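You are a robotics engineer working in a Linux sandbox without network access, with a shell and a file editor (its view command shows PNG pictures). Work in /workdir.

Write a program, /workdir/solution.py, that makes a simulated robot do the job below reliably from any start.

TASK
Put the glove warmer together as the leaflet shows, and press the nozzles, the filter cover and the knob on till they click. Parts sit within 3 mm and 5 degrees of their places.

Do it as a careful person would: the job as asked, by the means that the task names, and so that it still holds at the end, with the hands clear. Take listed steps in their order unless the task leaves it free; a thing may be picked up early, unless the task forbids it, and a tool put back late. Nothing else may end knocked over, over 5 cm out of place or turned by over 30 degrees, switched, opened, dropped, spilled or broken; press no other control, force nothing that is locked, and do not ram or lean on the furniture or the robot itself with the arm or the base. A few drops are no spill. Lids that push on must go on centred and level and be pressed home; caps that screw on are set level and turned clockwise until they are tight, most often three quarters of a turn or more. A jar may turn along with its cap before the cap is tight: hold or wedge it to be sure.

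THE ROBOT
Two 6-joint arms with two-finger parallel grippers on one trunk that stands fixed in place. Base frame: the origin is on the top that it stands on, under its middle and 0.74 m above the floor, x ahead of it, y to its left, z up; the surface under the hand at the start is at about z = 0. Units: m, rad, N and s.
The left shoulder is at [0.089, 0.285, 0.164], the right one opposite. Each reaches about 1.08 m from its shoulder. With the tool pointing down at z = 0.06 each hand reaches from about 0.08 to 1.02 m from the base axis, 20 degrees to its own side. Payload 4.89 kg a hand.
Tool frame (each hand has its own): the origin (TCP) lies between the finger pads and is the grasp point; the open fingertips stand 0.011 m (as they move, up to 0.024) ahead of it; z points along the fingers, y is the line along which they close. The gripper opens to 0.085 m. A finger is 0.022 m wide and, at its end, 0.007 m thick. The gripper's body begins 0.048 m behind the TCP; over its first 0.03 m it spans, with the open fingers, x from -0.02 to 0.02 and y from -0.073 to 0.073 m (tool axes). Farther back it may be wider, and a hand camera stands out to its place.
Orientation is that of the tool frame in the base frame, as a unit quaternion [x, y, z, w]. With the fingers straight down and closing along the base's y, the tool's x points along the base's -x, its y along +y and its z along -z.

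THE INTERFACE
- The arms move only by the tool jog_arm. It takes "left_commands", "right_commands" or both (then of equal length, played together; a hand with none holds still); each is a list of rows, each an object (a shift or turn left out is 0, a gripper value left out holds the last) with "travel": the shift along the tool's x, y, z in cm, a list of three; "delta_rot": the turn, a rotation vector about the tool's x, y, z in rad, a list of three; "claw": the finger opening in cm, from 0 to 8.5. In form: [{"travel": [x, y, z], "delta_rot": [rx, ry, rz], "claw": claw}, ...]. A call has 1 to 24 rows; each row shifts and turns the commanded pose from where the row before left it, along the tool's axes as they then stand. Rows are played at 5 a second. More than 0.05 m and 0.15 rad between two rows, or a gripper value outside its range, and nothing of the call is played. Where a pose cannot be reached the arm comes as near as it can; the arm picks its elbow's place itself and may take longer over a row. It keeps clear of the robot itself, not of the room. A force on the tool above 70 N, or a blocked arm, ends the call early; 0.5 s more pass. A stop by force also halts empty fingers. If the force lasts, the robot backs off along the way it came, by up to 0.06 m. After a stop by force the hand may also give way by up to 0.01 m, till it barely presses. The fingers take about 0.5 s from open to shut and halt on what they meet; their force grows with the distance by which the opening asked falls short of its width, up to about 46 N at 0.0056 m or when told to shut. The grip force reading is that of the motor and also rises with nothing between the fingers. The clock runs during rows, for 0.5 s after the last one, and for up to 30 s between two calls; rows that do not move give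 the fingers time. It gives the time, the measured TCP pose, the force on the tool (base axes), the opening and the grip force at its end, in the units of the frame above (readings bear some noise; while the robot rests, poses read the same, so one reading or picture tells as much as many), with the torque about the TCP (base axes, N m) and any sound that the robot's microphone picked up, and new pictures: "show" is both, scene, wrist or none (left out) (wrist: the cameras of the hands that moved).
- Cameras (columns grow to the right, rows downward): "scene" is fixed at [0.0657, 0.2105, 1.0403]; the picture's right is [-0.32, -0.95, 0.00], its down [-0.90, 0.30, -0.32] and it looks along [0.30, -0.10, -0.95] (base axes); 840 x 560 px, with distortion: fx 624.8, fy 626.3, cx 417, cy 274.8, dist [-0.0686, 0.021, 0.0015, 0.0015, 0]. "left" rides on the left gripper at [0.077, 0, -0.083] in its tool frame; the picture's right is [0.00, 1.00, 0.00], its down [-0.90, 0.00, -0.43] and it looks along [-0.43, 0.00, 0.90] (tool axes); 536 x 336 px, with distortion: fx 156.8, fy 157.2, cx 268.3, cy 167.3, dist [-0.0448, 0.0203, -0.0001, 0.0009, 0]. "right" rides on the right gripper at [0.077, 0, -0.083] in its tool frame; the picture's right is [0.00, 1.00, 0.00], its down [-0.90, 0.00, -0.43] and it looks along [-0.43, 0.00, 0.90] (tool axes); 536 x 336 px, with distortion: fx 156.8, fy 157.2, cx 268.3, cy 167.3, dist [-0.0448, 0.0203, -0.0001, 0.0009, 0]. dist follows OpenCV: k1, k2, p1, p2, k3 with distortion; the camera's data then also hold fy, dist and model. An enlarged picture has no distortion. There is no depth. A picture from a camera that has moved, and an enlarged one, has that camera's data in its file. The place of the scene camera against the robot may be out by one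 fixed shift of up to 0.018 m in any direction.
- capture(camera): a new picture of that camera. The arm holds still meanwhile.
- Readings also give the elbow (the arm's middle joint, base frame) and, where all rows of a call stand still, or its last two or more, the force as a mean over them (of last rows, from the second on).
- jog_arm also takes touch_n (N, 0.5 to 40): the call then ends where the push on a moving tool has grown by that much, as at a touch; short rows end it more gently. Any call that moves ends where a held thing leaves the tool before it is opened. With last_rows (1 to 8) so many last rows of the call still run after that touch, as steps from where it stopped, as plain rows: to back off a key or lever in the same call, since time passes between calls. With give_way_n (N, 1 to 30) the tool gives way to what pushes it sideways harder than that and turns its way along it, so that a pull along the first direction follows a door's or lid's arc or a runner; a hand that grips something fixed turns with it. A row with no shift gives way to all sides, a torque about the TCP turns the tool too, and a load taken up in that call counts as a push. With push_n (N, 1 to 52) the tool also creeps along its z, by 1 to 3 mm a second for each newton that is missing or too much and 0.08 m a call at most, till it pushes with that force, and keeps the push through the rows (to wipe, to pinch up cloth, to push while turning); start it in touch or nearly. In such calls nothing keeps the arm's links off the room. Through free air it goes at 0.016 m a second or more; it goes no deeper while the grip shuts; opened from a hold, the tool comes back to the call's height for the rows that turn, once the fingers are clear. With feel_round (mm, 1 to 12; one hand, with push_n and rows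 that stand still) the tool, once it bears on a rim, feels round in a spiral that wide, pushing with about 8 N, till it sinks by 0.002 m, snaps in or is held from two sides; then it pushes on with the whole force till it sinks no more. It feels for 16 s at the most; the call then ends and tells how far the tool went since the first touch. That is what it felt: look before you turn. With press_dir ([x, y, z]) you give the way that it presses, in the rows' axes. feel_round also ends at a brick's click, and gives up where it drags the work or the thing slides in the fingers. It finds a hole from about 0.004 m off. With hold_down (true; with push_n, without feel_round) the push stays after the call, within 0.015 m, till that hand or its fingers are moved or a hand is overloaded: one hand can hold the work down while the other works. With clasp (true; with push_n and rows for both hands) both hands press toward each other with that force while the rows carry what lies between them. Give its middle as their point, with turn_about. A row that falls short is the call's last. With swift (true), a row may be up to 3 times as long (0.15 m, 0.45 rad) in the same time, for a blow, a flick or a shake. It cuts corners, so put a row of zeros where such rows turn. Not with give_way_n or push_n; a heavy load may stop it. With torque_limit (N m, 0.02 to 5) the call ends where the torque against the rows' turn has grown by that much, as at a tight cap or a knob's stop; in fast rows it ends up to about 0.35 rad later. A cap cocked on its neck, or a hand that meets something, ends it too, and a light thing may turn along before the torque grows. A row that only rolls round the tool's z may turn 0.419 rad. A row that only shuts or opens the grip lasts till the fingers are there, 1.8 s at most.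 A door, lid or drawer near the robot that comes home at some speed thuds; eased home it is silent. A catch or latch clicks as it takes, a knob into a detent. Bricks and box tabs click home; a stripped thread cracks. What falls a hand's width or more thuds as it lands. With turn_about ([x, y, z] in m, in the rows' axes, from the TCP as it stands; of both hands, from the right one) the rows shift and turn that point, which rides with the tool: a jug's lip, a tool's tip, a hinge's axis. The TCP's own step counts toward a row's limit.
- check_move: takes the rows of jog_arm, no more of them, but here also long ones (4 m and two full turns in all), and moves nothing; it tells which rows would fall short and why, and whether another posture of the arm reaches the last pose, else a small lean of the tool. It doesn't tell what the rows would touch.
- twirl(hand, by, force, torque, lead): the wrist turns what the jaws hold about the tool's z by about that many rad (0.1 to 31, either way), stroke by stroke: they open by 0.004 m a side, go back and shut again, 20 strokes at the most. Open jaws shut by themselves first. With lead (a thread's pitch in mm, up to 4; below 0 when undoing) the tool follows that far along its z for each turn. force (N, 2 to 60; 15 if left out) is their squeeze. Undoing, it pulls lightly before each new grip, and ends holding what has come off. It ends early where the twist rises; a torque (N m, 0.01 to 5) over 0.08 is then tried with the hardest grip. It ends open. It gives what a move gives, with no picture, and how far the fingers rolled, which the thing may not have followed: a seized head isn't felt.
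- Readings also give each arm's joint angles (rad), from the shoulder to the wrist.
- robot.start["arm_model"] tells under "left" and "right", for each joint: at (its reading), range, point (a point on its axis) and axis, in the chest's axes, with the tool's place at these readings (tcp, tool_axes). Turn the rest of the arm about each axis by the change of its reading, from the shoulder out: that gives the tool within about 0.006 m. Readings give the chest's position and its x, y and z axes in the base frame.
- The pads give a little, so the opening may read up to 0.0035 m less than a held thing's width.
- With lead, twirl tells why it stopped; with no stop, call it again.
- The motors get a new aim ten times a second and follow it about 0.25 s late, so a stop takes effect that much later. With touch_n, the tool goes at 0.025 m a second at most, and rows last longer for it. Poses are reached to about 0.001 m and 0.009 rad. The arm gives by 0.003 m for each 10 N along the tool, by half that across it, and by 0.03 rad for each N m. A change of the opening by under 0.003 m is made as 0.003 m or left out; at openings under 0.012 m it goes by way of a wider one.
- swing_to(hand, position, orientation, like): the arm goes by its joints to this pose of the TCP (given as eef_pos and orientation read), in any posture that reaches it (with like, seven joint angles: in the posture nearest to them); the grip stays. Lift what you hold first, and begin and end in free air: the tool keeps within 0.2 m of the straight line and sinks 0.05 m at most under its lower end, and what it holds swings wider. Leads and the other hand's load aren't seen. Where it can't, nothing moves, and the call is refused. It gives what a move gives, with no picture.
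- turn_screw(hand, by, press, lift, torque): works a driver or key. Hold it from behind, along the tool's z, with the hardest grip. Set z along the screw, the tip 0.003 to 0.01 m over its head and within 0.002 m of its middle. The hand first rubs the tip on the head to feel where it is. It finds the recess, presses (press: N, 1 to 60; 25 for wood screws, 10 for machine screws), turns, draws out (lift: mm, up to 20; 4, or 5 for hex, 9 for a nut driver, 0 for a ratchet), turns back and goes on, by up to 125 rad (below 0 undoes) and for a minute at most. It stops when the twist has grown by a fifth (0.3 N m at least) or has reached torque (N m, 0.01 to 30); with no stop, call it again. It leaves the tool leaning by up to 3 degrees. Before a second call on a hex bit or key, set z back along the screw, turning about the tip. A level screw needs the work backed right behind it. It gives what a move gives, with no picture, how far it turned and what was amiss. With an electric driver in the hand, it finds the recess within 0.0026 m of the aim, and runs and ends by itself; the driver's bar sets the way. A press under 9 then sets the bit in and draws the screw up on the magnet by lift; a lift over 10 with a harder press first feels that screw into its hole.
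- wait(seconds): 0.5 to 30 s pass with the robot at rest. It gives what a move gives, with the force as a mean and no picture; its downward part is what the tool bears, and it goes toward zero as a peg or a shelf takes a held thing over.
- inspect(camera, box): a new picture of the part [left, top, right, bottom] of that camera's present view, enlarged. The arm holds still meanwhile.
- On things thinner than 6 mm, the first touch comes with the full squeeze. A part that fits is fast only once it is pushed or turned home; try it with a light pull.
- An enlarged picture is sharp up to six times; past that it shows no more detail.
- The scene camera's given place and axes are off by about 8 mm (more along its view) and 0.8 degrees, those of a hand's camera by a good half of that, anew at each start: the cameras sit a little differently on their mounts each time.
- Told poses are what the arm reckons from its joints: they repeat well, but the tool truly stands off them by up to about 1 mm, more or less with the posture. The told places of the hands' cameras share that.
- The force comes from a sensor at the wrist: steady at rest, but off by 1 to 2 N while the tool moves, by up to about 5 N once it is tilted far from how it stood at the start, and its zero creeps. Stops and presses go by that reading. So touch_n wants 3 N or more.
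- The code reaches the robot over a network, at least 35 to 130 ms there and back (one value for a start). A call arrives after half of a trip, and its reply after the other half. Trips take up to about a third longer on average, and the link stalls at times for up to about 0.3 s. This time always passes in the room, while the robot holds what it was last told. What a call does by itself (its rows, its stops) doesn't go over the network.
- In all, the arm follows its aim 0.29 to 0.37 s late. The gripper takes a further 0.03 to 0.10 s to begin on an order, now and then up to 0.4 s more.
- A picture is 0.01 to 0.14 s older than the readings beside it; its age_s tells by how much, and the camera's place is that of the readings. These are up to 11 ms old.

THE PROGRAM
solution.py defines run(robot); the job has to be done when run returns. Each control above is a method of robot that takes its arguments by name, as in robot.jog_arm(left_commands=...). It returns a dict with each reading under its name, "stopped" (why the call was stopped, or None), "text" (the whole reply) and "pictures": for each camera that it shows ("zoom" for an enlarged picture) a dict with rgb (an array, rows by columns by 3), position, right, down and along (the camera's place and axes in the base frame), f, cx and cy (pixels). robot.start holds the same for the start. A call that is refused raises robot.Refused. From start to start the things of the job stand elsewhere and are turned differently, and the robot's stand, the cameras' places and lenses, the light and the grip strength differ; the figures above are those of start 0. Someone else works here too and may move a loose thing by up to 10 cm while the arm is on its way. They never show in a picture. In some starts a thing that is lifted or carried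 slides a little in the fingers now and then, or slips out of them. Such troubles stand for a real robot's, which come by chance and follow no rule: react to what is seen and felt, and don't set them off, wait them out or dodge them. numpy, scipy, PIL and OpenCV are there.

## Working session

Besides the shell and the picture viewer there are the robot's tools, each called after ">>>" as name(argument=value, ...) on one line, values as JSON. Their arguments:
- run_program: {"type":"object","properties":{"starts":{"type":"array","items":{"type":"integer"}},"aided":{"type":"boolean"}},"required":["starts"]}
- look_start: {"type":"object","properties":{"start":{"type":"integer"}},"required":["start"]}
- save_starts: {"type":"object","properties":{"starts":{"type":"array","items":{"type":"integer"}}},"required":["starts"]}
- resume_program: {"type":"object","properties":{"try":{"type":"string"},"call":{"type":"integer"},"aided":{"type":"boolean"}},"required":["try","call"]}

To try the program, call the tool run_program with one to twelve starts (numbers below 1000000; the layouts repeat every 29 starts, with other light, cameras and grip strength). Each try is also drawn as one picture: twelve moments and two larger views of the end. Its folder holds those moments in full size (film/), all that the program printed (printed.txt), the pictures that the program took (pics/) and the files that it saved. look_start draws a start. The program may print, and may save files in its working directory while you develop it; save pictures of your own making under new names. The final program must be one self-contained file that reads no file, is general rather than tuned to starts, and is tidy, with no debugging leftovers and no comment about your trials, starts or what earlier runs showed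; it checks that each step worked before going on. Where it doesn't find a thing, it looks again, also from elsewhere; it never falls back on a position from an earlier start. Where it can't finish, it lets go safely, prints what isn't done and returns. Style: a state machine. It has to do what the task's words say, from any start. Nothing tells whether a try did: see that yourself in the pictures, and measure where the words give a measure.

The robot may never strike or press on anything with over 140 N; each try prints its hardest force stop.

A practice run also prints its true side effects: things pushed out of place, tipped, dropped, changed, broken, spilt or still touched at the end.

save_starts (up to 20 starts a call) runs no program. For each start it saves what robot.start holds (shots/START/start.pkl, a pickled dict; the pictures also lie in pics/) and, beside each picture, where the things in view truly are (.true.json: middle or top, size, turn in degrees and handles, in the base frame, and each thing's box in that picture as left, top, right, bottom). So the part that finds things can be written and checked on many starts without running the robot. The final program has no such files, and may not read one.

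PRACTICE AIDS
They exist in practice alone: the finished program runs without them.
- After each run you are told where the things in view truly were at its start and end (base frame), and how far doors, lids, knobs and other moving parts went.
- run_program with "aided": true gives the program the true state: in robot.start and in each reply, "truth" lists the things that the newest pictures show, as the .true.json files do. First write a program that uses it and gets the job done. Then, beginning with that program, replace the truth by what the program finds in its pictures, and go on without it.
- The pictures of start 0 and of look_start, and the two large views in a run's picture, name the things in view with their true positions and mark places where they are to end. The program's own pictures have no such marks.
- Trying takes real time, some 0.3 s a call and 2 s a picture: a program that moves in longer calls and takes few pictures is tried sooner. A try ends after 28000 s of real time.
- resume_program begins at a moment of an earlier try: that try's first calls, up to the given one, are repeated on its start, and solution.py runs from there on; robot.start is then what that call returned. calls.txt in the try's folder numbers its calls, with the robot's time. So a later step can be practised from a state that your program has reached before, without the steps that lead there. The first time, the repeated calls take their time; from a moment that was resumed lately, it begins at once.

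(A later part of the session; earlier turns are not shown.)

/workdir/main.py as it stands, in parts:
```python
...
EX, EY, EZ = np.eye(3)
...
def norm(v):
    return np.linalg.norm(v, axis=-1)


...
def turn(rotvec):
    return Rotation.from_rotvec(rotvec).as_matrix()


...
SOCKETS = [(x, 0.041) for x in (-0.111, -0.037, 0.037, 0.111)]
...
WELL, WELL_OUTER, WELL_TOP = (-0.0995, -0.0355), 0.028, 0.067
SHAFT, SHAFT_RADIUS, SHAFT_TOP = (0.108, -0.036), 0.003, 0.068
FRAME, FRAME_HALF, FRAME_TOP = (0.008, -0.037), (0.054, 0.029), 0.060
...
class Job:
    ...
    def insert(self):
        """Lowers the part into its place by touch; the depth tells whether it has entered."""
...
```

>>> run_program(starts=[158,159,160,161,162,163,164,165,166,167,168,169])

```text
start 158: the program ran to its end; ended at 732 s after 499 calls; force stops 0; side effects: none; picture: runs/046_start158/film.png
truly, at the start (base frame, m): warmer base middle [0.273, 0.105, 0.04], turned -93.0 degrees; short tube middle [0.197, 0.344, 0.056], turned -97.0 degrees; long tube middle [0.393, 0.319, 0.083], turned -97.0 degrees; long tube middle [0.328, 0.327, 0.083], turned -99.0 degrees; short tube middle [0.262, 0.335, 0.056], turned -97.0 degrees; drip tray middle [0.353, -0.153, 0.01], turned -100.0 degrees; nozzle middle [0.141, -0.227, 0.024], turned -103.0 degrees; nozzle middle [0.155, -0.091, 0.03], turned -70.0 degrees; nozzle middle [0.258, -0.204, 0.03], turned -94.0 degrees; nozzle middle [0.243, -0.135, 0.024], turned -66.0 degrees; filter cover middle [0.355, 0.452, 0.01], turned -56.0 degrees; timer knob middle [0.441, -0.236, 0.01], turned -87.0 degrees; leaflet middle [0.532, 0.039, 0.133], turned -98.0 degrees; leaflet middle [0.801, 0.1, 0.133], turned 90.0 degrees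; wing nut middle [0.97, -0.275, 0.013], turned 90.0 degrees; wing nut middle [0.97, -0.205, 0.013], turned 90.0 degrees
truly, at the end (base frame, m): warmer base middle [0.273, 0.105, 0.04], turned -93.0 degrees; short tube middle [0.32, 0.214, 0.105], turned 111.0 degrees; long tube middle [0.313, 0.065, 0.132], turned -141.0 degrees; long tube middle [0.316, 0.14, 0.132], turned -141.0 degrees; short tube middle [0.309, -0.009, 0.105], turned -150.0 degrees; drip tray middle [0.236, 0.099, 0.065], turned -93.0 degrees; nozzle middle [0.309, -0.009, 0.164], turned -156.0 degrees; nozzle middle [0.316, 0.14, 0.225], turned -33.0 degrees; nozzle middle [0.313, 0.065, 0.225], turned -67.0 degrees; nozzle middle [0.32, 0.214, 0.164], turned -51.0 degrees; filter cover middle [0.243, 0.206, 0.079], turned -119.0 degrees; timer knob middle [0.233, -0.002, 0.067], turned -33.0 degrees
insert: the drip tray doesn't go in
The glove warmer is put together.

start 159: the program ran to its end; ended at 728 s after 494 calls; force stops 0; side effects: none; picture: runs/046_start159/film.png
truly, at the start (base frame, m): warmer base middle [0.334, 0.149, 0.04], turned -88.0 degrees; short tube middle [0.211, 0.373, 0.056], turned -86.0 degrees; long tube middle [0.408, 0.386, 0.083], turned -86.0 degrees; long tube middle [0.342, 0.382, 0.083], turned -86.0 degrees; short tube middle [0.277, 0.378, 0.056], turned -86.0 degrees; air filter middle [0.354, 0.502, 0.014], turned -114.0 degrees; drip tray middle [0.42, -0.079, 0.01], turned -112.0 degrees; nozzle middle [0.203, -0.078, 0.03], turned -68.0 degrees; nozzle middle [0.313, -0.196, 0.03], turned -102.0 degrees; nozzle middle [0.198, 0.016, 0.024], turned -76.0 degrees; filter cover middle [0.477, 0.476, 0.01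], turned -118.0 degrees; timer knob middle [0.306, -0.077, 0.01], turned -92.0 degrees; leaflet middle [0.611, 0.169, 0.133], turned -87.0 degrees; tube holder middle [0.309, 0.38, 0.011], turned -86.0 degrees; leaflet middle [0.851, 0.15, 0.133], turned 90.0 degrees; wing nut middle [1.02, -0.225, 0.013], turned 90.0 degrees
truly, at the end (base frame, m): warmer base middle [0.334, 0.149, 0.04], turned -88.0 degrees; short tube middle [0.372, 0.261, 0.105], turned 117.0 degrees; long tube middle [0.377, 0.113, 0.132], turned -135.0 degrees; long tube middle [0.374, 0.187, 0.132], turned -124.0 degrees; short tube middle [0.379, 0.04, 0.105], turned -146.0 degrees; air filter middle [0.295, 0.247, 0.069], turned -173.0 degrees; drip tray middle [0.298, 0.14, 0.065], turned -88.0 degrees; nozzle middle [0.379, 0.04, 0.165], turned -30.0 degrees; nozzle middle [0.374, 0.187, 0.226], turned -26.0 degrees; nozzle middle [0.377, 0.113, 0.225], turned -81.0 degrees; nozzle middle [0.372, 0.261, 0.164], turned -73.0 degrees; filter cover middle [0.295, 0.247, 0.079], turned -146.0 degrees; timer knob middle [0.302, 0.039, 0.067], turned -74.0 degrees; leaflet middle [0.611, 0.169, 0.133], turned -87.0 degrees
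The glove warmer is put together.

start 160: the program ran to its end; ended at 739 s after 511 calls; force stops 0; side effects: none; picture: runs/046_start160/film.png
truly, at the start (base frame, m): warmer base middle [0.251, 0.139, 0.04], turned -97.0 degrees; short tube middle [0.187, 0.374, 0.056], turned -86.0 degrees; long tube middle [0.385, 0.389, 0.083], turned -86.0 degrees; long tube middle [0.319, 0.384, 0.083], turned -86.0 degrees; short tube middle [0.253, 0.379, 0.056], turned -86.0 degrees; air filter middle [0.274, 0.527, 0.014], turned -69.0 degrees; drip tray middle [0.411, -0.043, 0.01], turned -93.0 degrees; nozzle middle [0.143, -0.062, 0.024], turned -82.0 degrees; nozzle middle [0.218, -0.087, 0.03], turned -83.0 degrees; nozzle middle [0.307, -0.151, 0.03], turned -55.0 degrees; nozzle middle [0.291, -0.06, 0.024], turned -97.0 degrees; filter cover middle [0.355, 0.5, 0.01], turned -97.0 degrees; timer knob middle [0.285, -0.255, 0.01], turned -56.0 degrees; leaflet middle [0.578, 0.04, 0.133], turned -92.0 degrees; tube holder middle [0.286, 0.381, 0.011], turned -86.0 degrees; leaflet middle [0.851, 0.15, 0.133], turned 90.0 degrees
truly, at the end (base frame, m): warmer base middle [0.251, 0.139, 0.04], turned -97.0 degrees; short tube middle [0.305, 0.244, 0.105], turned -42.0 degrees; long tube middle [0.287, 0.097, 0.132], turned -145.0 degrees; long tube middle [0.296, 0.171, 0.132], turned -132.0 degrees; short tube middle [0.279, 0.024, 0.105], turned -123.0 degrees; air filter middle [0.228, 0.242, 0.069], turned -135.0 degrees; drip tray middle [0.214, 0.135, 0.065], turned -96.0 degrees; nozzle middle [0.305, 0.244, 0.164], turned 21.0 degrees; nozzle middle [0.287, 0.097, 0.225], turned -70.0 degrees; nozzle middle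 [0.296, 0.171, 0.225], turned -22.0 degrees; nozzle middle [0.279, 0.024, 0.164], turned -94.0 degrees; filter cover middle [0.227, 0.242, 0.079], turned -154.0 degrees; timer knob middle [0.202, 0.036, 0.067], turned -3.0 degrees
insert: the air filter doesn't go in
grasp: the long tube didn't come along
The glove warmer is put together.

start 161: the program ran to its end; ended at 647 s after 463 calls; force stops 0; side effects: none; picture: runs/046_start161/film.png
truly, at the start (base frame, m): warmer base middle [0.256, 0.147, 0.04], turned -80.0 degrees; short tube middle [0.192, 0.37, 0.056], turned -84.0 degrees; long tube middle [0.389, 0.391, 0.083], turned -84.0 degrees; long tube middle [0.323, 0.384, 0.083], turned -84.0 degrees; short tube middle [0.257, 0.377, 0.056], turned -84.0 degrees; air filter middle [0.27, 0.487, 0.014], turned -111.0 degrees; drip tray middle [0.413, -0.012, 0.01], turned -79.0 degrees; nozzle middle [0.296, -0.197, 0.024], turned -105.0 degrees; nozzle middle [0.252, -0.081, 0.03], turned -67.0 degrees; nozzle middle [0.368, -0.129, 0.03], turned -79.0 degrees; nozzle middle [0.322, -0.061, 0.024], turned -91.0 degrees; filter cover middle [0.365, 0.509, 0.01], turned -83.0 degrees; timer knob middle [0.45, -0.197, 0.01], turned -124.0 degrees; leaflet middle [0.572, 0.256, 0.133], turned -87.0 degrees; tube holder middle [0.29, 0.38, 0.011], turned -84.0 degrees; leaflet middle [0.851, 0.15, 0.133], turned 90.0 degrees
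truly, at the end (base frame, m): warmer base middle [0.256, 0.147, 0.04], turned -80.0 degrees; short tube middle [0.278, 0.263, 0.105], turned -5.0 degrees; long tube middle [0.303, 0.117, 0.132], turned -135.0 degrees; long tube middle [0.291, 0.191, 0.132], turned -135.0 degrees; short tube middle [0.316, 0.045, 0.105], turned -113.0 degrees; air filter middle [0.205, 0.239, 0.069], turned 148.0 degrees; drip tray middle [0.222, 0.133, 0.065], turned -80.0 degrees; nozzle middle [0.278, 0.263, 0.164], turned -25.0 degrees; nozzle middle [0.303, 0.117, 0.225], turned -57.0 degrees; nozzle middle [0.291, 0.191, 0.225], turned -50.0 degrees; nozzle middle [0.316, 0.045, 0.164], turned -81.0 degrees; filter cover middle [0.204, 0.239, 0.079], turned -143.0 degrees; timer knob middle [0.24, 0.035, 0.067], turned -85.0 degrees; leaflet middle [0.572, 0.256, 0.133], turned -87.0 degrees
The glove warmer is put together.

start 162: the program ran to its end; ended at 673 s after 468 calls; force stops 0; side effects: none; picture: runs/046_start162/film.png
truly, at the start (base frame, m): warmer base middle [0.323, 0.16, 0.04], turned -97.0 degrees; short tube middle [0.23, 0.392, 0.056], turned -89.0 degrees; long tube middle [0.428, 0.396, 0.083], turned -89.0 degrees; long tube middle [0.362, 0.395, 0.083], turned -89.0 degrees; short tube middle [0.296, 0.394, 0.056], turned -89.0 degrees; air filter middle [0.264, 0.518, 0.014], turned -58.0 degrees; drip tray middle [0.472, -0.076, 0.01], turned -61.0 degrees; nozzle middle [0.138, -0.134, 0.024], turned -65.0 degrees; nozzle middle [0.107, -0.038, 0.03], turned -102.0 degrees; nozzle middle [0.319, -0.13, 0.03], turned -64.0 degrees; nozzle middle [0.343, -0.061, 0.024], turned -97.0 degrees; filter cover middle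 [0.383, 0.519, 0.01], turned -83.0 degrees; timer knob middle [0.408, -0.183, 0.01], turned -74.0 degrees; leaflet middle [0.603, 0.25, 0.133], turned -96.0 degrees; leaflet middle [0.851, 0.15, 0.133], turned 90.0 degrees; tube holder middle [0.329, 0.394, 0.011], turned -89.0 degrees
truly, at the end (base frame, m): warmer base middle [0.323, 0.16, 0.04], turned -97.0 degrees; short tube middle [0.377, 0.265, 0.105], turned -65.0 degrees; long tube middle [0.359, 0.117, 0.132], turned -136.0 degrees; long tube middle [0.367, 0.191, 0.132], turned -124.0 degrees; short tube middle [0.351, 0.044, 0.105], turned -155.0 degrees; drip tray middle [0.286, 0.156, 0.065], turned -97.0 degrees; nozzle middle [0.351, 0.044, 0.164], turned -81.0 degrees; nozzle middle [0.359, 0.118, 0.226], turned -69.0 degrees; nozzle middle [0.367, 0.191, 0.226], turned -21.0 degrees; nozzle middle [0.377, 0.265, 0.164], turned -72.0 degrees; filter cover middle [0.299, 0.263, 0.079], turned -130.0 degrees; timer knob middle [0.275, 0.056, 0.067], turned -31.0 degrees; leaflet middle [0.603, 0.25, 0.133], turned -96.0 degrees
approach: the teal nozzle has been moved
The glove warmer is put together.

start 163: the program ran to its end; ended at 687 s after 469 calls; force stops 0; side effects: none; picture: runs/046_start163/film.png
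truly, at the start (base frame, m): warmer base middle [0.24, 0.148, 0.04], turned -90.0 degrees; short tube middle [0.251, 0.366, 0.056], turned -91.0 degrees; long tube middle [0.449, 0.363, 0.083], turned -91.0 degrees; long tube middle [0.383, 0.364, 0.083], turned -91.0 degrees; short tube middle [0.317, 0.365, 0.056], turned -91.0 degrees; air filter middle [0.169, 0.487, 0.014], turned -92.0 degrees; drip tray middle [0.4, -0.022, 0.01], turned -78.0 degrees; nozzle middle [0.246, -0.185, 0.024], turned -112.0 degrees; nozzle middle [0.257, -0.086, 0.03], turned -123.0 degrees; nozzle middle [0.42, -0.128, 0.03], turned -63.0 degrees; nozzle middle [0.325, -0.057, 0.024], turned -96.0 degrees; filter cover middle [0.34, 0.517, 0.01], turned -98.0 degrees; timer knob middle [0.418, -0.205, 0.01], turned -63.0 degrees; leaflet middle [0.586, 0.053, 0.133], turned -84.0 degrees; tube holder middle [0.35, 0.364, 0.011], turned -91.0 degrees; leaflet middle [0.851, 0.15, 0.133], turned 90.0 degrees
truly, at the end (base frame, m): warmer base middle [0.24, 0.148, 0.04], turned -90.0 degrees; short tube middle [0.281, 0.259, 0.105], turned -32.0 degrees; long tube middle [0.282, 0.111, 0.132], turned -142.0 degrees; long tube middle [0.281, 0.184, 0.132], turned -131.0 degrees; short tube middle [0.282, 0.038, 0.105], turned -153.0 degrees; drip tray middle [0.204, 0.141, 0.065], turned -90.0 degrees; nozzle middle [0.282, 0.038, 0.164], turned -92.0 degrees; nozzle middle [0.282, 0.111, 0.225], turned -113.0 degrees; nozzle middle [0.281, 0.185, 0.225], turned -43.0 degrees; nozzle middle [0.282, 0.26, 0.165], turned -44.0 degrees; filter cover middle [0.204, 0.248, 0.079], turned -158.0 degrees; timer knob middle [0.205, 0.04, 0.067], turned -13.0 degrees
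The glove warmer is put together.

start 164: the program ran to its end; ended at 748 s after 505 calls; force stops 0; side effects: none; picture: runs/046_start164/film.png
truly, at the start (base frame, m): warmer base middle [0.285, 0.141, 0.04], turned -89.0 degrees; short tube middle [0.174, 0.386, 0.056], turned -96.0 degrees; long tube middle [0.371, 0.366, 0.083], turned -96.0 degrees; long tube middle [0.306, 0.372, 0.083], turned -96.0 degrees; short tube middle [0.24, 0.379, 0.056], turned -96.0 degrees; air filter middle [0.235, 0.494, 0.014], turned -122.0 degrees; drip tray middle [0.399, -0.084, 0.01], turned -89.0 degrees; nozzle middle [0.112, -0.096, 0.024], turned -77.0 degrees; nozzle middle [0.32, -0.122, 0.03], turned -94.0 degrees; nozzle middle [0.323, -0.061, 0.024], turned -94.0 degrees; filter cover middle [0.395, 0.495, 0.01], turned -103.0 degrees; leaflet middle [0.595, 0.073, 0.133], turned -93.0 degrees; leaflet middle [0.851, 0.15, 0.133], turned 90.0 degrees
truly, at the end (base frame, m): warmer base middle [0.286, 0.141, 0.04], turned -89.0 degrees; short tube middle [0.325, 0.253, 0.105], turned -127.0 degrees; long tube middle [0.327, 0.104, 0.132], turned -144.0 degrees; long tube middle [0.326, 0.178, 0.132], turned -145.0 degrees; short tube middle [0.329, 0.031, 0.105], turned -154.0 degrees; drip tray middle [0.249, 0.132, 0.065], turned -89.0 degrees; nozzle middle [0.325, 0.253, 0.164], turned -15.0 degrees; nozzle middle [0.327, 0.105, 0.226], turned -77.0 degrees; nozzle middle [0.326, 0.178, 0.225], turned -63.0 degrees; nozzle middle [0.33, 0.031, 0.165], turned -83.0 degrees; filter cover middle [0.248, 0.24, 0.079], turned -151.0 degrees; timer knob middle [0.252, 0.032, 0.067], turned -29.0 degrees
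approach: the orange nozzle has been moved
The glove warmer is put together.

start 165: the program ran to its end; ended at 745 s after 491 calls; force stops 0; side effects: none; picture: runs/046_start165/film.png
truly, at the start (base frame, m): warmer base middle [0.243, 0.129, 0.04], turned -87.0 degrees; short tube middle [0.26, 0.347, 0.056], turned -91.0 degrees; long tube middle [0.458, 0.344, 0.083], turned -91.0 degrees; long tube middle [0.392, 0.345, 0.083], turned -91.0 degrees; short tube middle [0.326, 0.346, 0.056], turned -91.0 degrees; air filter middle [0.181, 0.489, 0.014], turned -81.0 degrees; drip tray middle [0.431, -0.021, 0.01], turned -108.0 degrees; nozzle middle [0.256, -0.065, 0.024], turned -104.0 degrees; nozzle middle [0.122, -0.052, 0.03], turned -86.0 degrees; nozzle middle [0.32, -0.129, 0.03], turned -72.0 degrees; nozzle middle [0.315, -0.06, 0.024], turned -94.0 degrees; filter cover middle [0.342, 0.446, 0.01], turned -118.0 degrees; timer knob middle [0.408, -0.159, 0.01], turned -55.0 degrees; leaflet middle [0.611, 0.146, 0.133], turned -91.0 degrees; tube holder middle [0.359, 0.345, 0.011], turned -91.0 degrees
truly, at the end (base frame, m): warmer base middle [0.244, 0.129, 0.04], turned -87.0 degrees; short tube middle [0.28, 0.242, 0.105], turned -48.0 degrees; long tube middle [0.287, 0.094, 0.132], turned -139.0 degrees; long tube middle [0.283, 0.167, 0.132], turned -128.0 degrees; short tube middle [0.29, 0.02, 0.105], turned -149.0 degrees; drip tray middle [0.207, 0.12, 0.065], turned -87.0 degrees; nozzle middle [0.29, 0.02, 0.164], turned -101.0 degrees; nozzle middle [0.286, 0.094, 0.225], turned -53.0 degrees; nozzle middle [0.283, 0.168, 0.225], turned -50.0 degrees; nozzle middle [0.28, 0.242, 0.164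], turned -32.0 degrees; filter cover middle [0.203, 0.227, 0.079], turned 175.0 degrees; timer knob middle [0.213, 0.02, 0.067], turned -12.0 degrees; leaflet middle [0.611, 0.146, 0.133], turned -91.0 degrees
approach: the air filter has been moved
The glove warmer is put together.

start 166: the program ran to its end; ended at 696 s after 460 calls; force stops 0; side effects: none; picture: runs/046_start166/film.png
truly, at the start (base frame, m): warmer base middle [0.278, 0.16, 0.04], turned -91.0 degrees; short tube middle [0.202, 0.37, 0.056], turned -91.0 degrees; long tube middle [0.4, 0.368, 0.083], turned -91.0 degrees; long tube middle [0.334, 0.368, 0.083], turned -91.0 degrees; short tube middle [0.268, 0.369, 0.056], turned -91.0 degrees; air filter middle [0.18, 0.482, 0.014], turned -55.0 degrees; drip tray middle [0.415, -0.016, 0.01], turned -76.0 degrees; nozzle middle [0.202, -0.123, 0.024], turned -74.0 degrees; nozzle middle [0.224, -0.051, 0.03], turned -109.0 degrees; nozzle middle [0.329, -0.174, 0.03], turned -120.0 degrees; nozzle middle [0.336, -0.058, 0.024], turned -86.0 degrees; filter cover middle [0.395, 0.47, 0.01], turned -68.0 degrees; timer knob middle [0.394, -0.244, 0.01], turned -120.0 degrees; leaflet middle [0.596, 0.046, 0.133], turned -98.0 degrees; leaflet middle [0.851, 0.15, 0.133], turned 90.0 degrees; tube holder middle [0.301, 0.369, 0.011], turned -91.0 degrees
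truly, at the end (base frame, m): warmer base middle [0.278, 0.16, 0.04], turned -91.0 degrees; short tube middle [0.321, 0.27, 0.105], turned -58.0 degrees; long tube middle [0.318, 0.122, 0.132], turned -131.0 degrees; long tube middle [0.32, 0.196, 0.132], turned -132.0 degrees; short tube middle [0.316, 0.048, 0.105], turned -142.0 degrees; drip tray middle [0.242, 0.153, 0.065], turned -92.0 degrees; nozzle middle [0.321, 0.27, 0.164], turned 22.0 degrees; nozzle middle [0.32, 0.196, 0.225], turned -70.0 degrees; nozzle middle [0.318, 0.122, 0.225], turned -91.0 degrees; nozzle middle [0.316, 0.048, 0.165], turned -77.0 degrees; filter cover middle [0.244, 0.261, 0.079], turned -99.0 degrees; timer knob middle [0.239, 0.053, 0.067], turned -71.0 degrees
The glove warmer is put together.

start 167: the program ran to its end; ended at 728 s after 495 calls; force stops 0; side effects: none; picture: runs/046_start167/film.png
truly, at the start (base frame, m): warmer base middle [0.246, 0.143, 0.04], turned -97.0 degrees; short tube middle [0.205, 0.383, 0.056], turned -93.0 degrees; long tube middle [0.402, 0.372, 0.083], turned -93.0 degrees; long tube middle [0.337, 0.376, 0.083], turned -93.0 degrees; short tube middle [0.271, 0.38, 0.056], turned -93.0 degrees; air filter middle [0.227, 0.512, 0.014], turned -114.0 degrees; drip tray middle [0.412, -0.029, 0.01], turned -122.0 degrees; nozzle middle [0.335, -0.177, 0.024], turned -55.0 degrees; nozzle middle [0.204, -0.065, 0.03], turned -93.0 degrees; nozzle middle [0.412, -0.134, 0.03], turned -103.0 degrees; nozzle middle [0.299, -0.104, 0.024], turned -118.0 degrees; filter cover middle [0.432, 0.479, 0.01], turned -121.0 degrees; timer knob middle [0.459, -0.207, 0.01], turned -92.0 degrees; leaflet middle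 [0.596, 0.042, 0.133], turned -91.0 degrees; tube holder middle [0.304, 0.378, 0.011], turned -93.0 degrees
truly, at the end (base frame, m): warmer base middle [0.246, 0.143, 0.04], turned -97.0 degrees; short tube middle [0.301, 0.248, 0.105], turned -70.0 degrees; long tube middle [0.282, 0.1, 0.132], turned -150.0 degrees; long tube middle [0.291, 0.174, 0.132], turned -140.0 degrees; short tube middle [0.273, 0.027, 0.105], turned -150.0 degrees; air filter middle [0.223, 0.246, 0.069], turned 149.0 degrees; drip tray middle [0.209, 0.14, 0.065], turned -97.0 degrees; nozzle middle [0.301, 0.248, 0.164], turned -12.0 degrees; nozzle middle [0.291, 0.174, 0.225], turned -60.0 degrees; nozzle middle [0.282, 0.1, 0.225], turned -70.0 degrees; nozzle middle [0.273, 0.027, 0.164], turned -115.0 degrees; filter cover middle [0.223, 0.247, 0.079], turned -168.0 degrees; timer knob middle [0.197, 0.04, 0.067], turned -54.0 degrees
The glove warmer is put together.

start 168: the program ran to its end; ended at 711 s after 500 calls; force stops 0; side effects: none; picture: runs/046_start168/film.png
truly, at the start (base frame, m): warmer base middle [0.254, 0.128, 0.04], turned -86.0 degrees; short tube middle [0.214, 0.388, 0.056], turned -90.0 degrees; long tube middle [0.412, 0.386, 0.083], turned -90.0 degrees; long tube middle [0.346, 0.387, 0.083], turned -90.0 degrees; short tube middle [0.28, 0.387, 0.056], turned -90.0 degrees; air filter middle [0.34, 0.482, 0.014], turned -103.0 degrees; drip tray middle [0.431, -0.033, 0.01], turned -72.0 degrees; nozzle middle [0.156, -0.164, 0.024], turned -69.0 degrees; nozzle middle [0.232, -0.068, 0.03], turned -66.0 degrees; nozzle middle [0.307, -0.154, 0.03], turned -102.0 degrees; nozzle middle [0.339, -0.097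, 0.024], turned -91.0 degrees; filter cover middle [0.467, 0.48, 0.01], turned -76.0 degrees; timer knob middle [0.442, -0.14, 0.01], turned -123.0 degrees; leaflet middle [0.597, 0.086, 0.133], turned -89.0 degrees; tube holder middle [0.313, 0.387, 0.011], turned -90.0 degrees
truly, at the end (base frame, m): warmer base middle [0.254, 0.128, 0.04], turned -86.0 degrees; short tube middle [0.287, 0.242, 0.105], turned -65.0 degrees; long tube middle [0.298, 0.095, 0.132], turned -145.0 degrees; long tube middle [0.292, 0.168, 0.132], turned -137.0 degrees; short tube middle [0.303, 0.021, 0.105], turned -155.0 degrees; air filter middle [0.211, 0.224, 0.069], turned -179.0 degrees; drip tray middle [0.218, 0.118, 0.065], turned -85.0 degrees; nozzle middle [0.303, 0.021, 0.164], turned -105.0 degrees; nozzle middle [0.292, 0.168, 0.225], turned -32.0 degrees; nozzle middle [0.298, 0.095, 0.225], turned -79.0 degrees; nozzle middle [0.287, 0.242, 0.164], turned -46.0 degrees; filter cover middle [0.21, 0.225, 0.079], turned -121.0 degrees; timer knob middle [0.226, 0.018, 0.067], turned -93.0 degrees
The glove warmer is put together.

start 169: the program ran to its end; ended at 741 s after 503 calls; force stops 0; side effects: none; picture: runs/046_start169/film.png
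truly, at the start (base frame, m): warmer base middle [0.24, 0.144, 0.04], turned -79.0 degrees; short tube middle [0.207, 0.38, 0.056], turned -91.0 degrees; long tube middle [0.405, 0.377, 0.083], turned -91.0 degrees; long tube middle [0.339, 0.378, 0.083], turned -91.0 degrees; short tube middle [0.273, 0.379, 0.056], turned -91.0 degrees; air filter middle [0.235, 0.527, 0.014], turned -113.0 degrees; drip tray middle [0.415, -0.024, 0.01], turned -72.0 degrees; nozzle middle [0.28, -0.152, 0.024], turned -95.0 degrees; nozzle middle [0.137, -0.056, 0.03], turned -75.0 degrees; nozzle middle [0.208, -0.077, 0.03], turned -125.0 degrees; nozzle middle [0.305, -0.083, 0.024], turned -81.0 degrees; filter cover middle [0.366, 0.527, 0.01], turned -81.0 degrees; timer knob middle [0.394, -0.148, 0.01], turned -98.0 degrees; leaflet middle [0.59, 0.109, 0.133], turned -88.0 degrees; tube holder middle [0.306, 0.378, 0.011], turned -91.0 degrees
truly, at the end (base frame, m): warmer base middle [0.225, 0.171, 0.04], turned -79.0 degrees; short tube middle [0.244, 0.288, 0.105], turned -40.0 degrees; long tube middle [0.274, 0.142, 0.132], turned -90.0 degrees; long tube middle [0.259, 0.216, 0.132], turned -129.0 degrees; short tube middle [0.288, 0.07, 0.105], turned -112.0 degrees; air filter middle [0.171, 0.261, 0.069], turned 158.0 degrees; drip tray middle [0.192, 0.156, 0.065], turned -79.0 degrees; nozzle middle [0.288, 0.07, 0.164], turned -74.0 degrees; nozzle middle [0.274, 0.142, 0.225], turned -54.0 degrees; nozzle middle [0.259, 0.216, 0.225], turned -84.0 degrees; nozzle middle [0.244, 0.288, 0.164], turned -39.0 degrees; filter cover middle [0.171, 0.262, 0.079], turned -140.0 degrees; timer knob middle [0.211, 0.058, 0.067], turned -57.0 degrees
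calibrate: the views of the base don't agree
The glove warmer is put together.
```

```bash
cd /workdir && cmp solution.py w/solution_v36.py && cmp solution.py runs/046_start169/solution.py && echo same; cat runs/046_start169/printed.txt; cat w/c12.py; ls runs/046_start169/pics | grep png | head -30 | tr '\n' ' '; ls runs/046_start169/film; for r in runs/044_* runs/046_*; do echo "$r: $(tr '\n' '|' < $r/printed.txt)"; done
```

```text
same
calibrate: the views of the base don't agree
The glove warmer is put together.
import sys,glob,cv2,numpy as np,os
run,a,b=sys.argv[1],int(sys.argv[2]),int(sys.argv[3]); ims=[]
num=lambda f:int(os.path.basename(f).split('_')[0])
for f in sorted(glob.glob(f'/workdir/runs/{run}/pics/*_zoom.png'),key=num):
    k=num(f)
    if a<=k<=b:
        im=cv2.resize(cv2.imread(f),(260,163)); cv2.putText(im,str(k),(3,15),0,.5,(0,255,255),2); ims.append(im)
while len(ims)%6: ims.append(0*ims[0])
cv2.imwrite('/workdir/w/a.png',np.vstack([np.hstack(ims[k:k+6]) for k in range(0,len(ims),6)])); print(len(ims))
000_left.png 000_right.png 000_scene.png 007_zoom.png 011_zoom.png 014_zoom.png 018_zoom.png 022_zoom.png 025_zoom.png 029_zoom.png 032_zoom.png 037_zoom.png 047_zoom.png 050_zoom.png 054_zoom.png 058_zoom.png 062_zoom.png 065_zoom.png 069_zoom.png 072_zoom.png 077_zoom.png 084_zoom.png 087_zoom.png 091_zoom.png 094_zoom.png 099_zoom.png 104_zoom.png 107_zoom.png 112_zoom.png 114_zoom.png 00_0s.png
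01_27s.png
02_68s.png
03_99s.png
04_133s.png
05_170s.png
06_243s.png
07_303s.png
08_377s.png
09_467s.png
10_647s.png
11_741s.png
runs/044_start146: The glove warmer is put together.|
runs/044_start147: The glove warmer is put together.|
runs/044_start148: The glove warmer is put together.|
runs/044_start149: grasp: the short tube didn't come along|The glove warmer is put together.|
runs/044_start150: insert: the drip tray doesn't go in|The glove warmer is put together.|
runs/044_start151: The glove warmer is put together.|
runs/044_start152: The glove warmer is put together.|
runs/044_start153: The glove warmer is put together.|
runs/044_start154: The glove warmer is put together.|
runs/044_start155: insert: the drip tray doesn't go in|The glove warmer is put together.|
runs/044_start156: The glove warmer is put together.|
runs/044_start157: approach: the teal nozzle has been moved|The glove warmer is put together.|
runs/046_start158: insert: the drip tray doesn't go in|The glove warmer is put together.|
runs/046_start159: The glove warmer is put together.|
runs/046_start160: insert: the air filter doesn't go in|grasp: the long tube didn't come along|The glove warmer is put together.|
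runs/046_start161: The glove warmer is put together.|
runs/046_start162: approach: the teal nozzle has been moved|The glove warmer is put together.|
runs/046_start163: The glove warmer is put together.|
runs/046_start164: approach: the orange nozzle has been moved|The glove warmer is put together.|
runs/046_start165: approach: the air filter has been moved|The glove warmer is put together.|
runs/046_start166: The glove warmer is put together.|
runs/046_start167: The glove warmer is put together.|
runs/046_start168: The glove warmer is put together.|
runs/046_start169: calibrate: the views of the base don't agree|The glove warmer is put together.|
```

View /workdir/runs/046_start169/film.png

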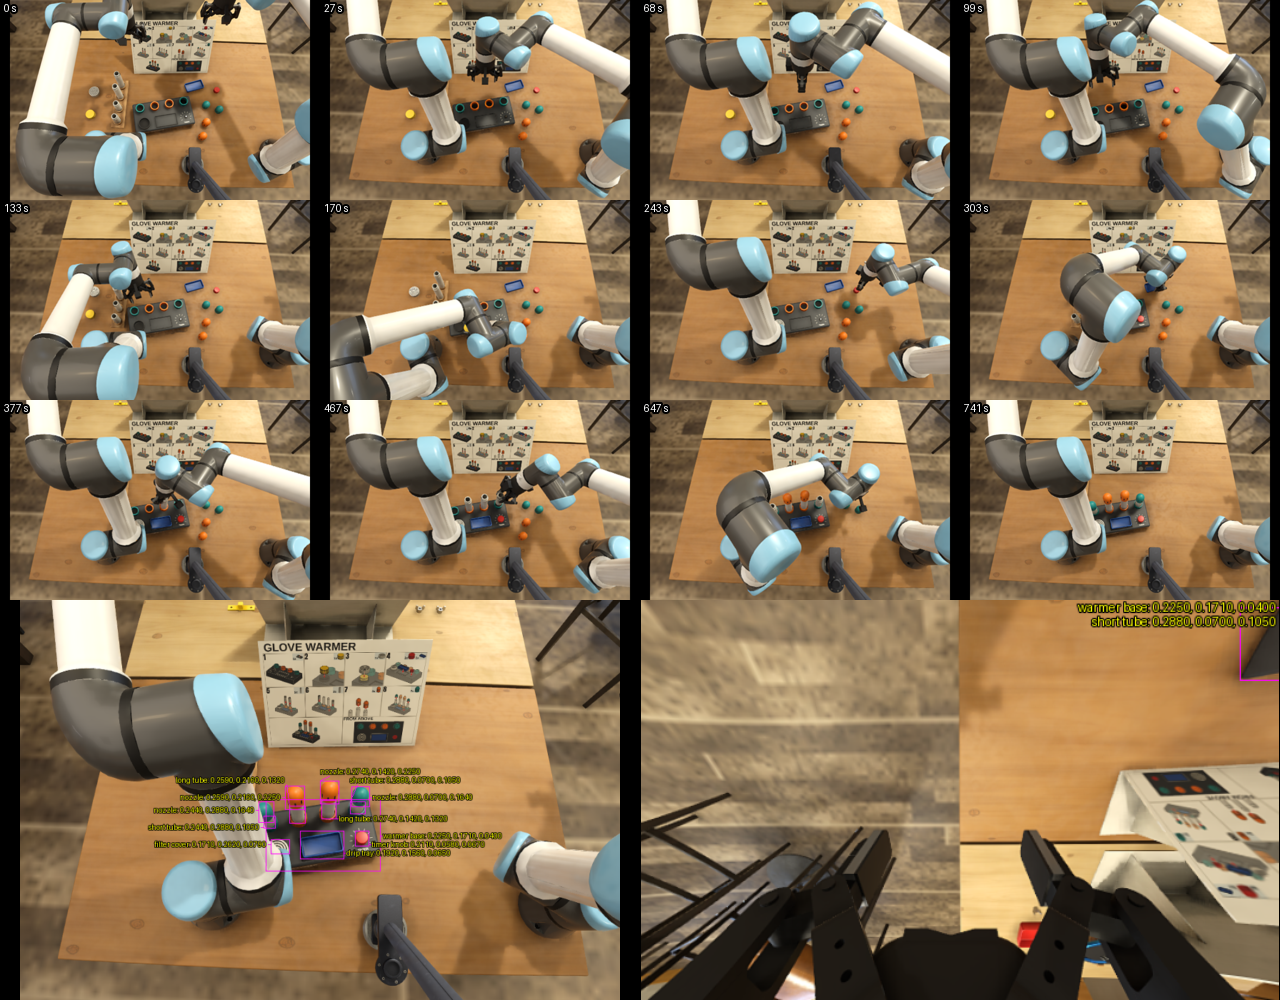

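```bash
cd /workdir && cat > w/fin.py <<'EOF'
import sys; sys.path.insert(0,'/workdir')
from main import *
# start: base x y yaw | tray x y yaw | cover | knob | tubes (short, long, long, short; left to right) | nozzles likewise (mm)
D='''146 256 141 -82 221 127 -82 206 235 235 29 281 257 292 183 302 110 312 36 281 257 292 183 302 110 311 36
147 241 165 -82 206 151 -82 193 259 220 53 268 280 277 207 287 134 297 60 268 280 277 207 287 134 297 60
148 239 141 -104 202 143 -104 228 247 179 45 306 239 288 167 271 96 253 24 306 239 288 167 271 96 253 24
149 261 149 -79 227 135 -79 208 241 246 36 282 266 296 193 308 120 322 48 282 266 296 193 308 120 322 48
150 276 152 -88 239 142 -88 236 250 244 42 313 264 315 190 319 116 322 42 313 264 315 190 319 117 322 42
151 272 158 -79 238 142 -79 218 249 258 45 292 275 306 202 320 129 335 57 292 275 306 202 320 129 335 57
152 325 162 -91 289 154 -91 291 262 289 54 368 273 367 198 366 124 366 50 368 273 367 198 366 124 366 50
153 245 153 -79 211 139 -80 192 245 230 41 265 270 279 197 293 125 306 51 265 270 279 197 293 125 306 51
154 322 155 -95 285 150 -95 295 257 277 50 373 262 367 188 360 115 354 40 373 262 367 188 360 114 354 40
155 283 126 -90 247 117 -90 248 226 247 18 325 237 325 163 324 89 324 15 325 237 324 163 324 89 324 15
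156 276 123 -88 239 114 -88 236 221 244 13 313 235 315 162 319 87 321 13 313 235 315 162 318 87 321 13
157 269 145 -88 233 136 -88 230 244 237 36 307 258 309 185 312 111 314 36 307 258 309 185 311 111 314 36
158 273 105 -93 236 99 -93 243 206 233 -2 320 214 316 140 313 65 309 -9 320 214 316 140 313 65 309 -9
159 334 149 -88 298 140 -88 295 247 302 39 372 261 374 187 377 113 379 40 372 261 374 187 377 113 379 40
160 251 139 -97 214 135 -96 227 242 202 36 305 244 296 171 287 97 279 24 305 244 296 171 287 97 279 24
161 256 147 -80 222 133 -80 204 239 240 35 278 263 291 191 303 117 316 45 278 263 291 191 303 117 316 45
162 323 160 -97 286 156 -97 299 263 275 56 377 265 367 191 359 117 351 44 377 265 367 191 359 118 351 44
163 240 148 -90 204 141 -90 204 248 205 40 281 259 281 184 282 111 282 38 282 260 281 185 282 111 282 38
164 286 141 -89 249 132 -89 248 240 252 32 325 253 326 178 327 104 329 31 325 253 326 178 327 105 330 31
165 244 129 -87 207 120 -87 203 227 213 20 280 242 283 167 287 94 290 20 280 242 283 168 286 94 290 20
166 278 160 -91 242 153 -92 244 261 239 53 321 270 320 196 318 122 316 48 321 270 320 196 318 122 316 48
167 246 143 -97 209 140 -97 223 247 197 40 301 248 291 174 282 100 273 27 301 248 291 174 282 100 273 27
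168 254 128 -86 218 118 -85 210 225 226 18 287 242 292 168 298 95 303 21 287 242 292 168 298 95 303 21
169 225 171 -79 192 156 -79 171 262 211 58 244 288 259 216 274 142 288 70 244 288 259 216 274 142 288 70'''
S=np.array([FRAME,WELL,SHAFT,*SOCKETS,*SOCKETS])*1000
for l in D.split('\n'):
    v=np.array(l.split(),float); P=np.r_[v[4:6],v[7:]].reshape(-1,2)
    e=norm(P-v[1:3]-S@turn(np.radians(v[3])*EZ)[:2,:2].T)
    print(int(v[0]),f'{e.max():.1f} mm, tray {abs(v[6]-v[3]):.0f} deg',end=' | ')
EOF
python3 w/fin.py; echo; python3 -c "import ast;ast.parse(open('solution.py').read());print('parses')"; grep -n -i -E "open\(|pickle|truth|start [0-9]|trial run|debug|earlier run" solution.py; grep -n "^import\|^from" solution.py
```

```text
146 1.3 mm, tray 0 deg | 147 2.0 mm, tray 0 deg | 148 1.4 mm, tray 0 deg | 149 1.9 mm, tray 0 deg | 150 1.3 mm, tray 0 deg | 151 1.6 mm, tray 0 deg | 152 2.0 mm, tray 0 deg | 153 1.4 mm, tray 1 deg | 154 1.2 mm, tray 0 deg | 155 1.4 mm, tray 0 deg | 156 1.1 mm, tray 0 deg | 157 1.7 mm, tray 0 deg | 158 1.9 mm, tray 0 deg | 159 1.0 mm, tray 0 deg | 160 0.9 mm, tray 1 deg | 161 1.1 mm, tray 0 deg | 162 1.5 mm, tray 0 deg | 163 1.4 mm, tray 0 deg | 164 1.1 mm, tray 0 deg | 165 1.1 mm, tray 0 deg | 166 1.2 mm, tray 1 deg | 167 1.3 mm, tray 0 deg | 168 1.7 mm, tray 1 deg | 169 1.8 mm, tray 0 deg | 
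parses
11:from collections import Counter, namedtuple
12:from contextlib import suppress
13:from dataclasses import dataclass, field
14:from enum import Enum, auto
16:import cv2
17:import numpy as np
18:from scipy.ndimage import gaussian_filter1d
19:from scipy.sparse.csgraph import dijkstra
20:from scipy.spatial.transform import Rotation
```

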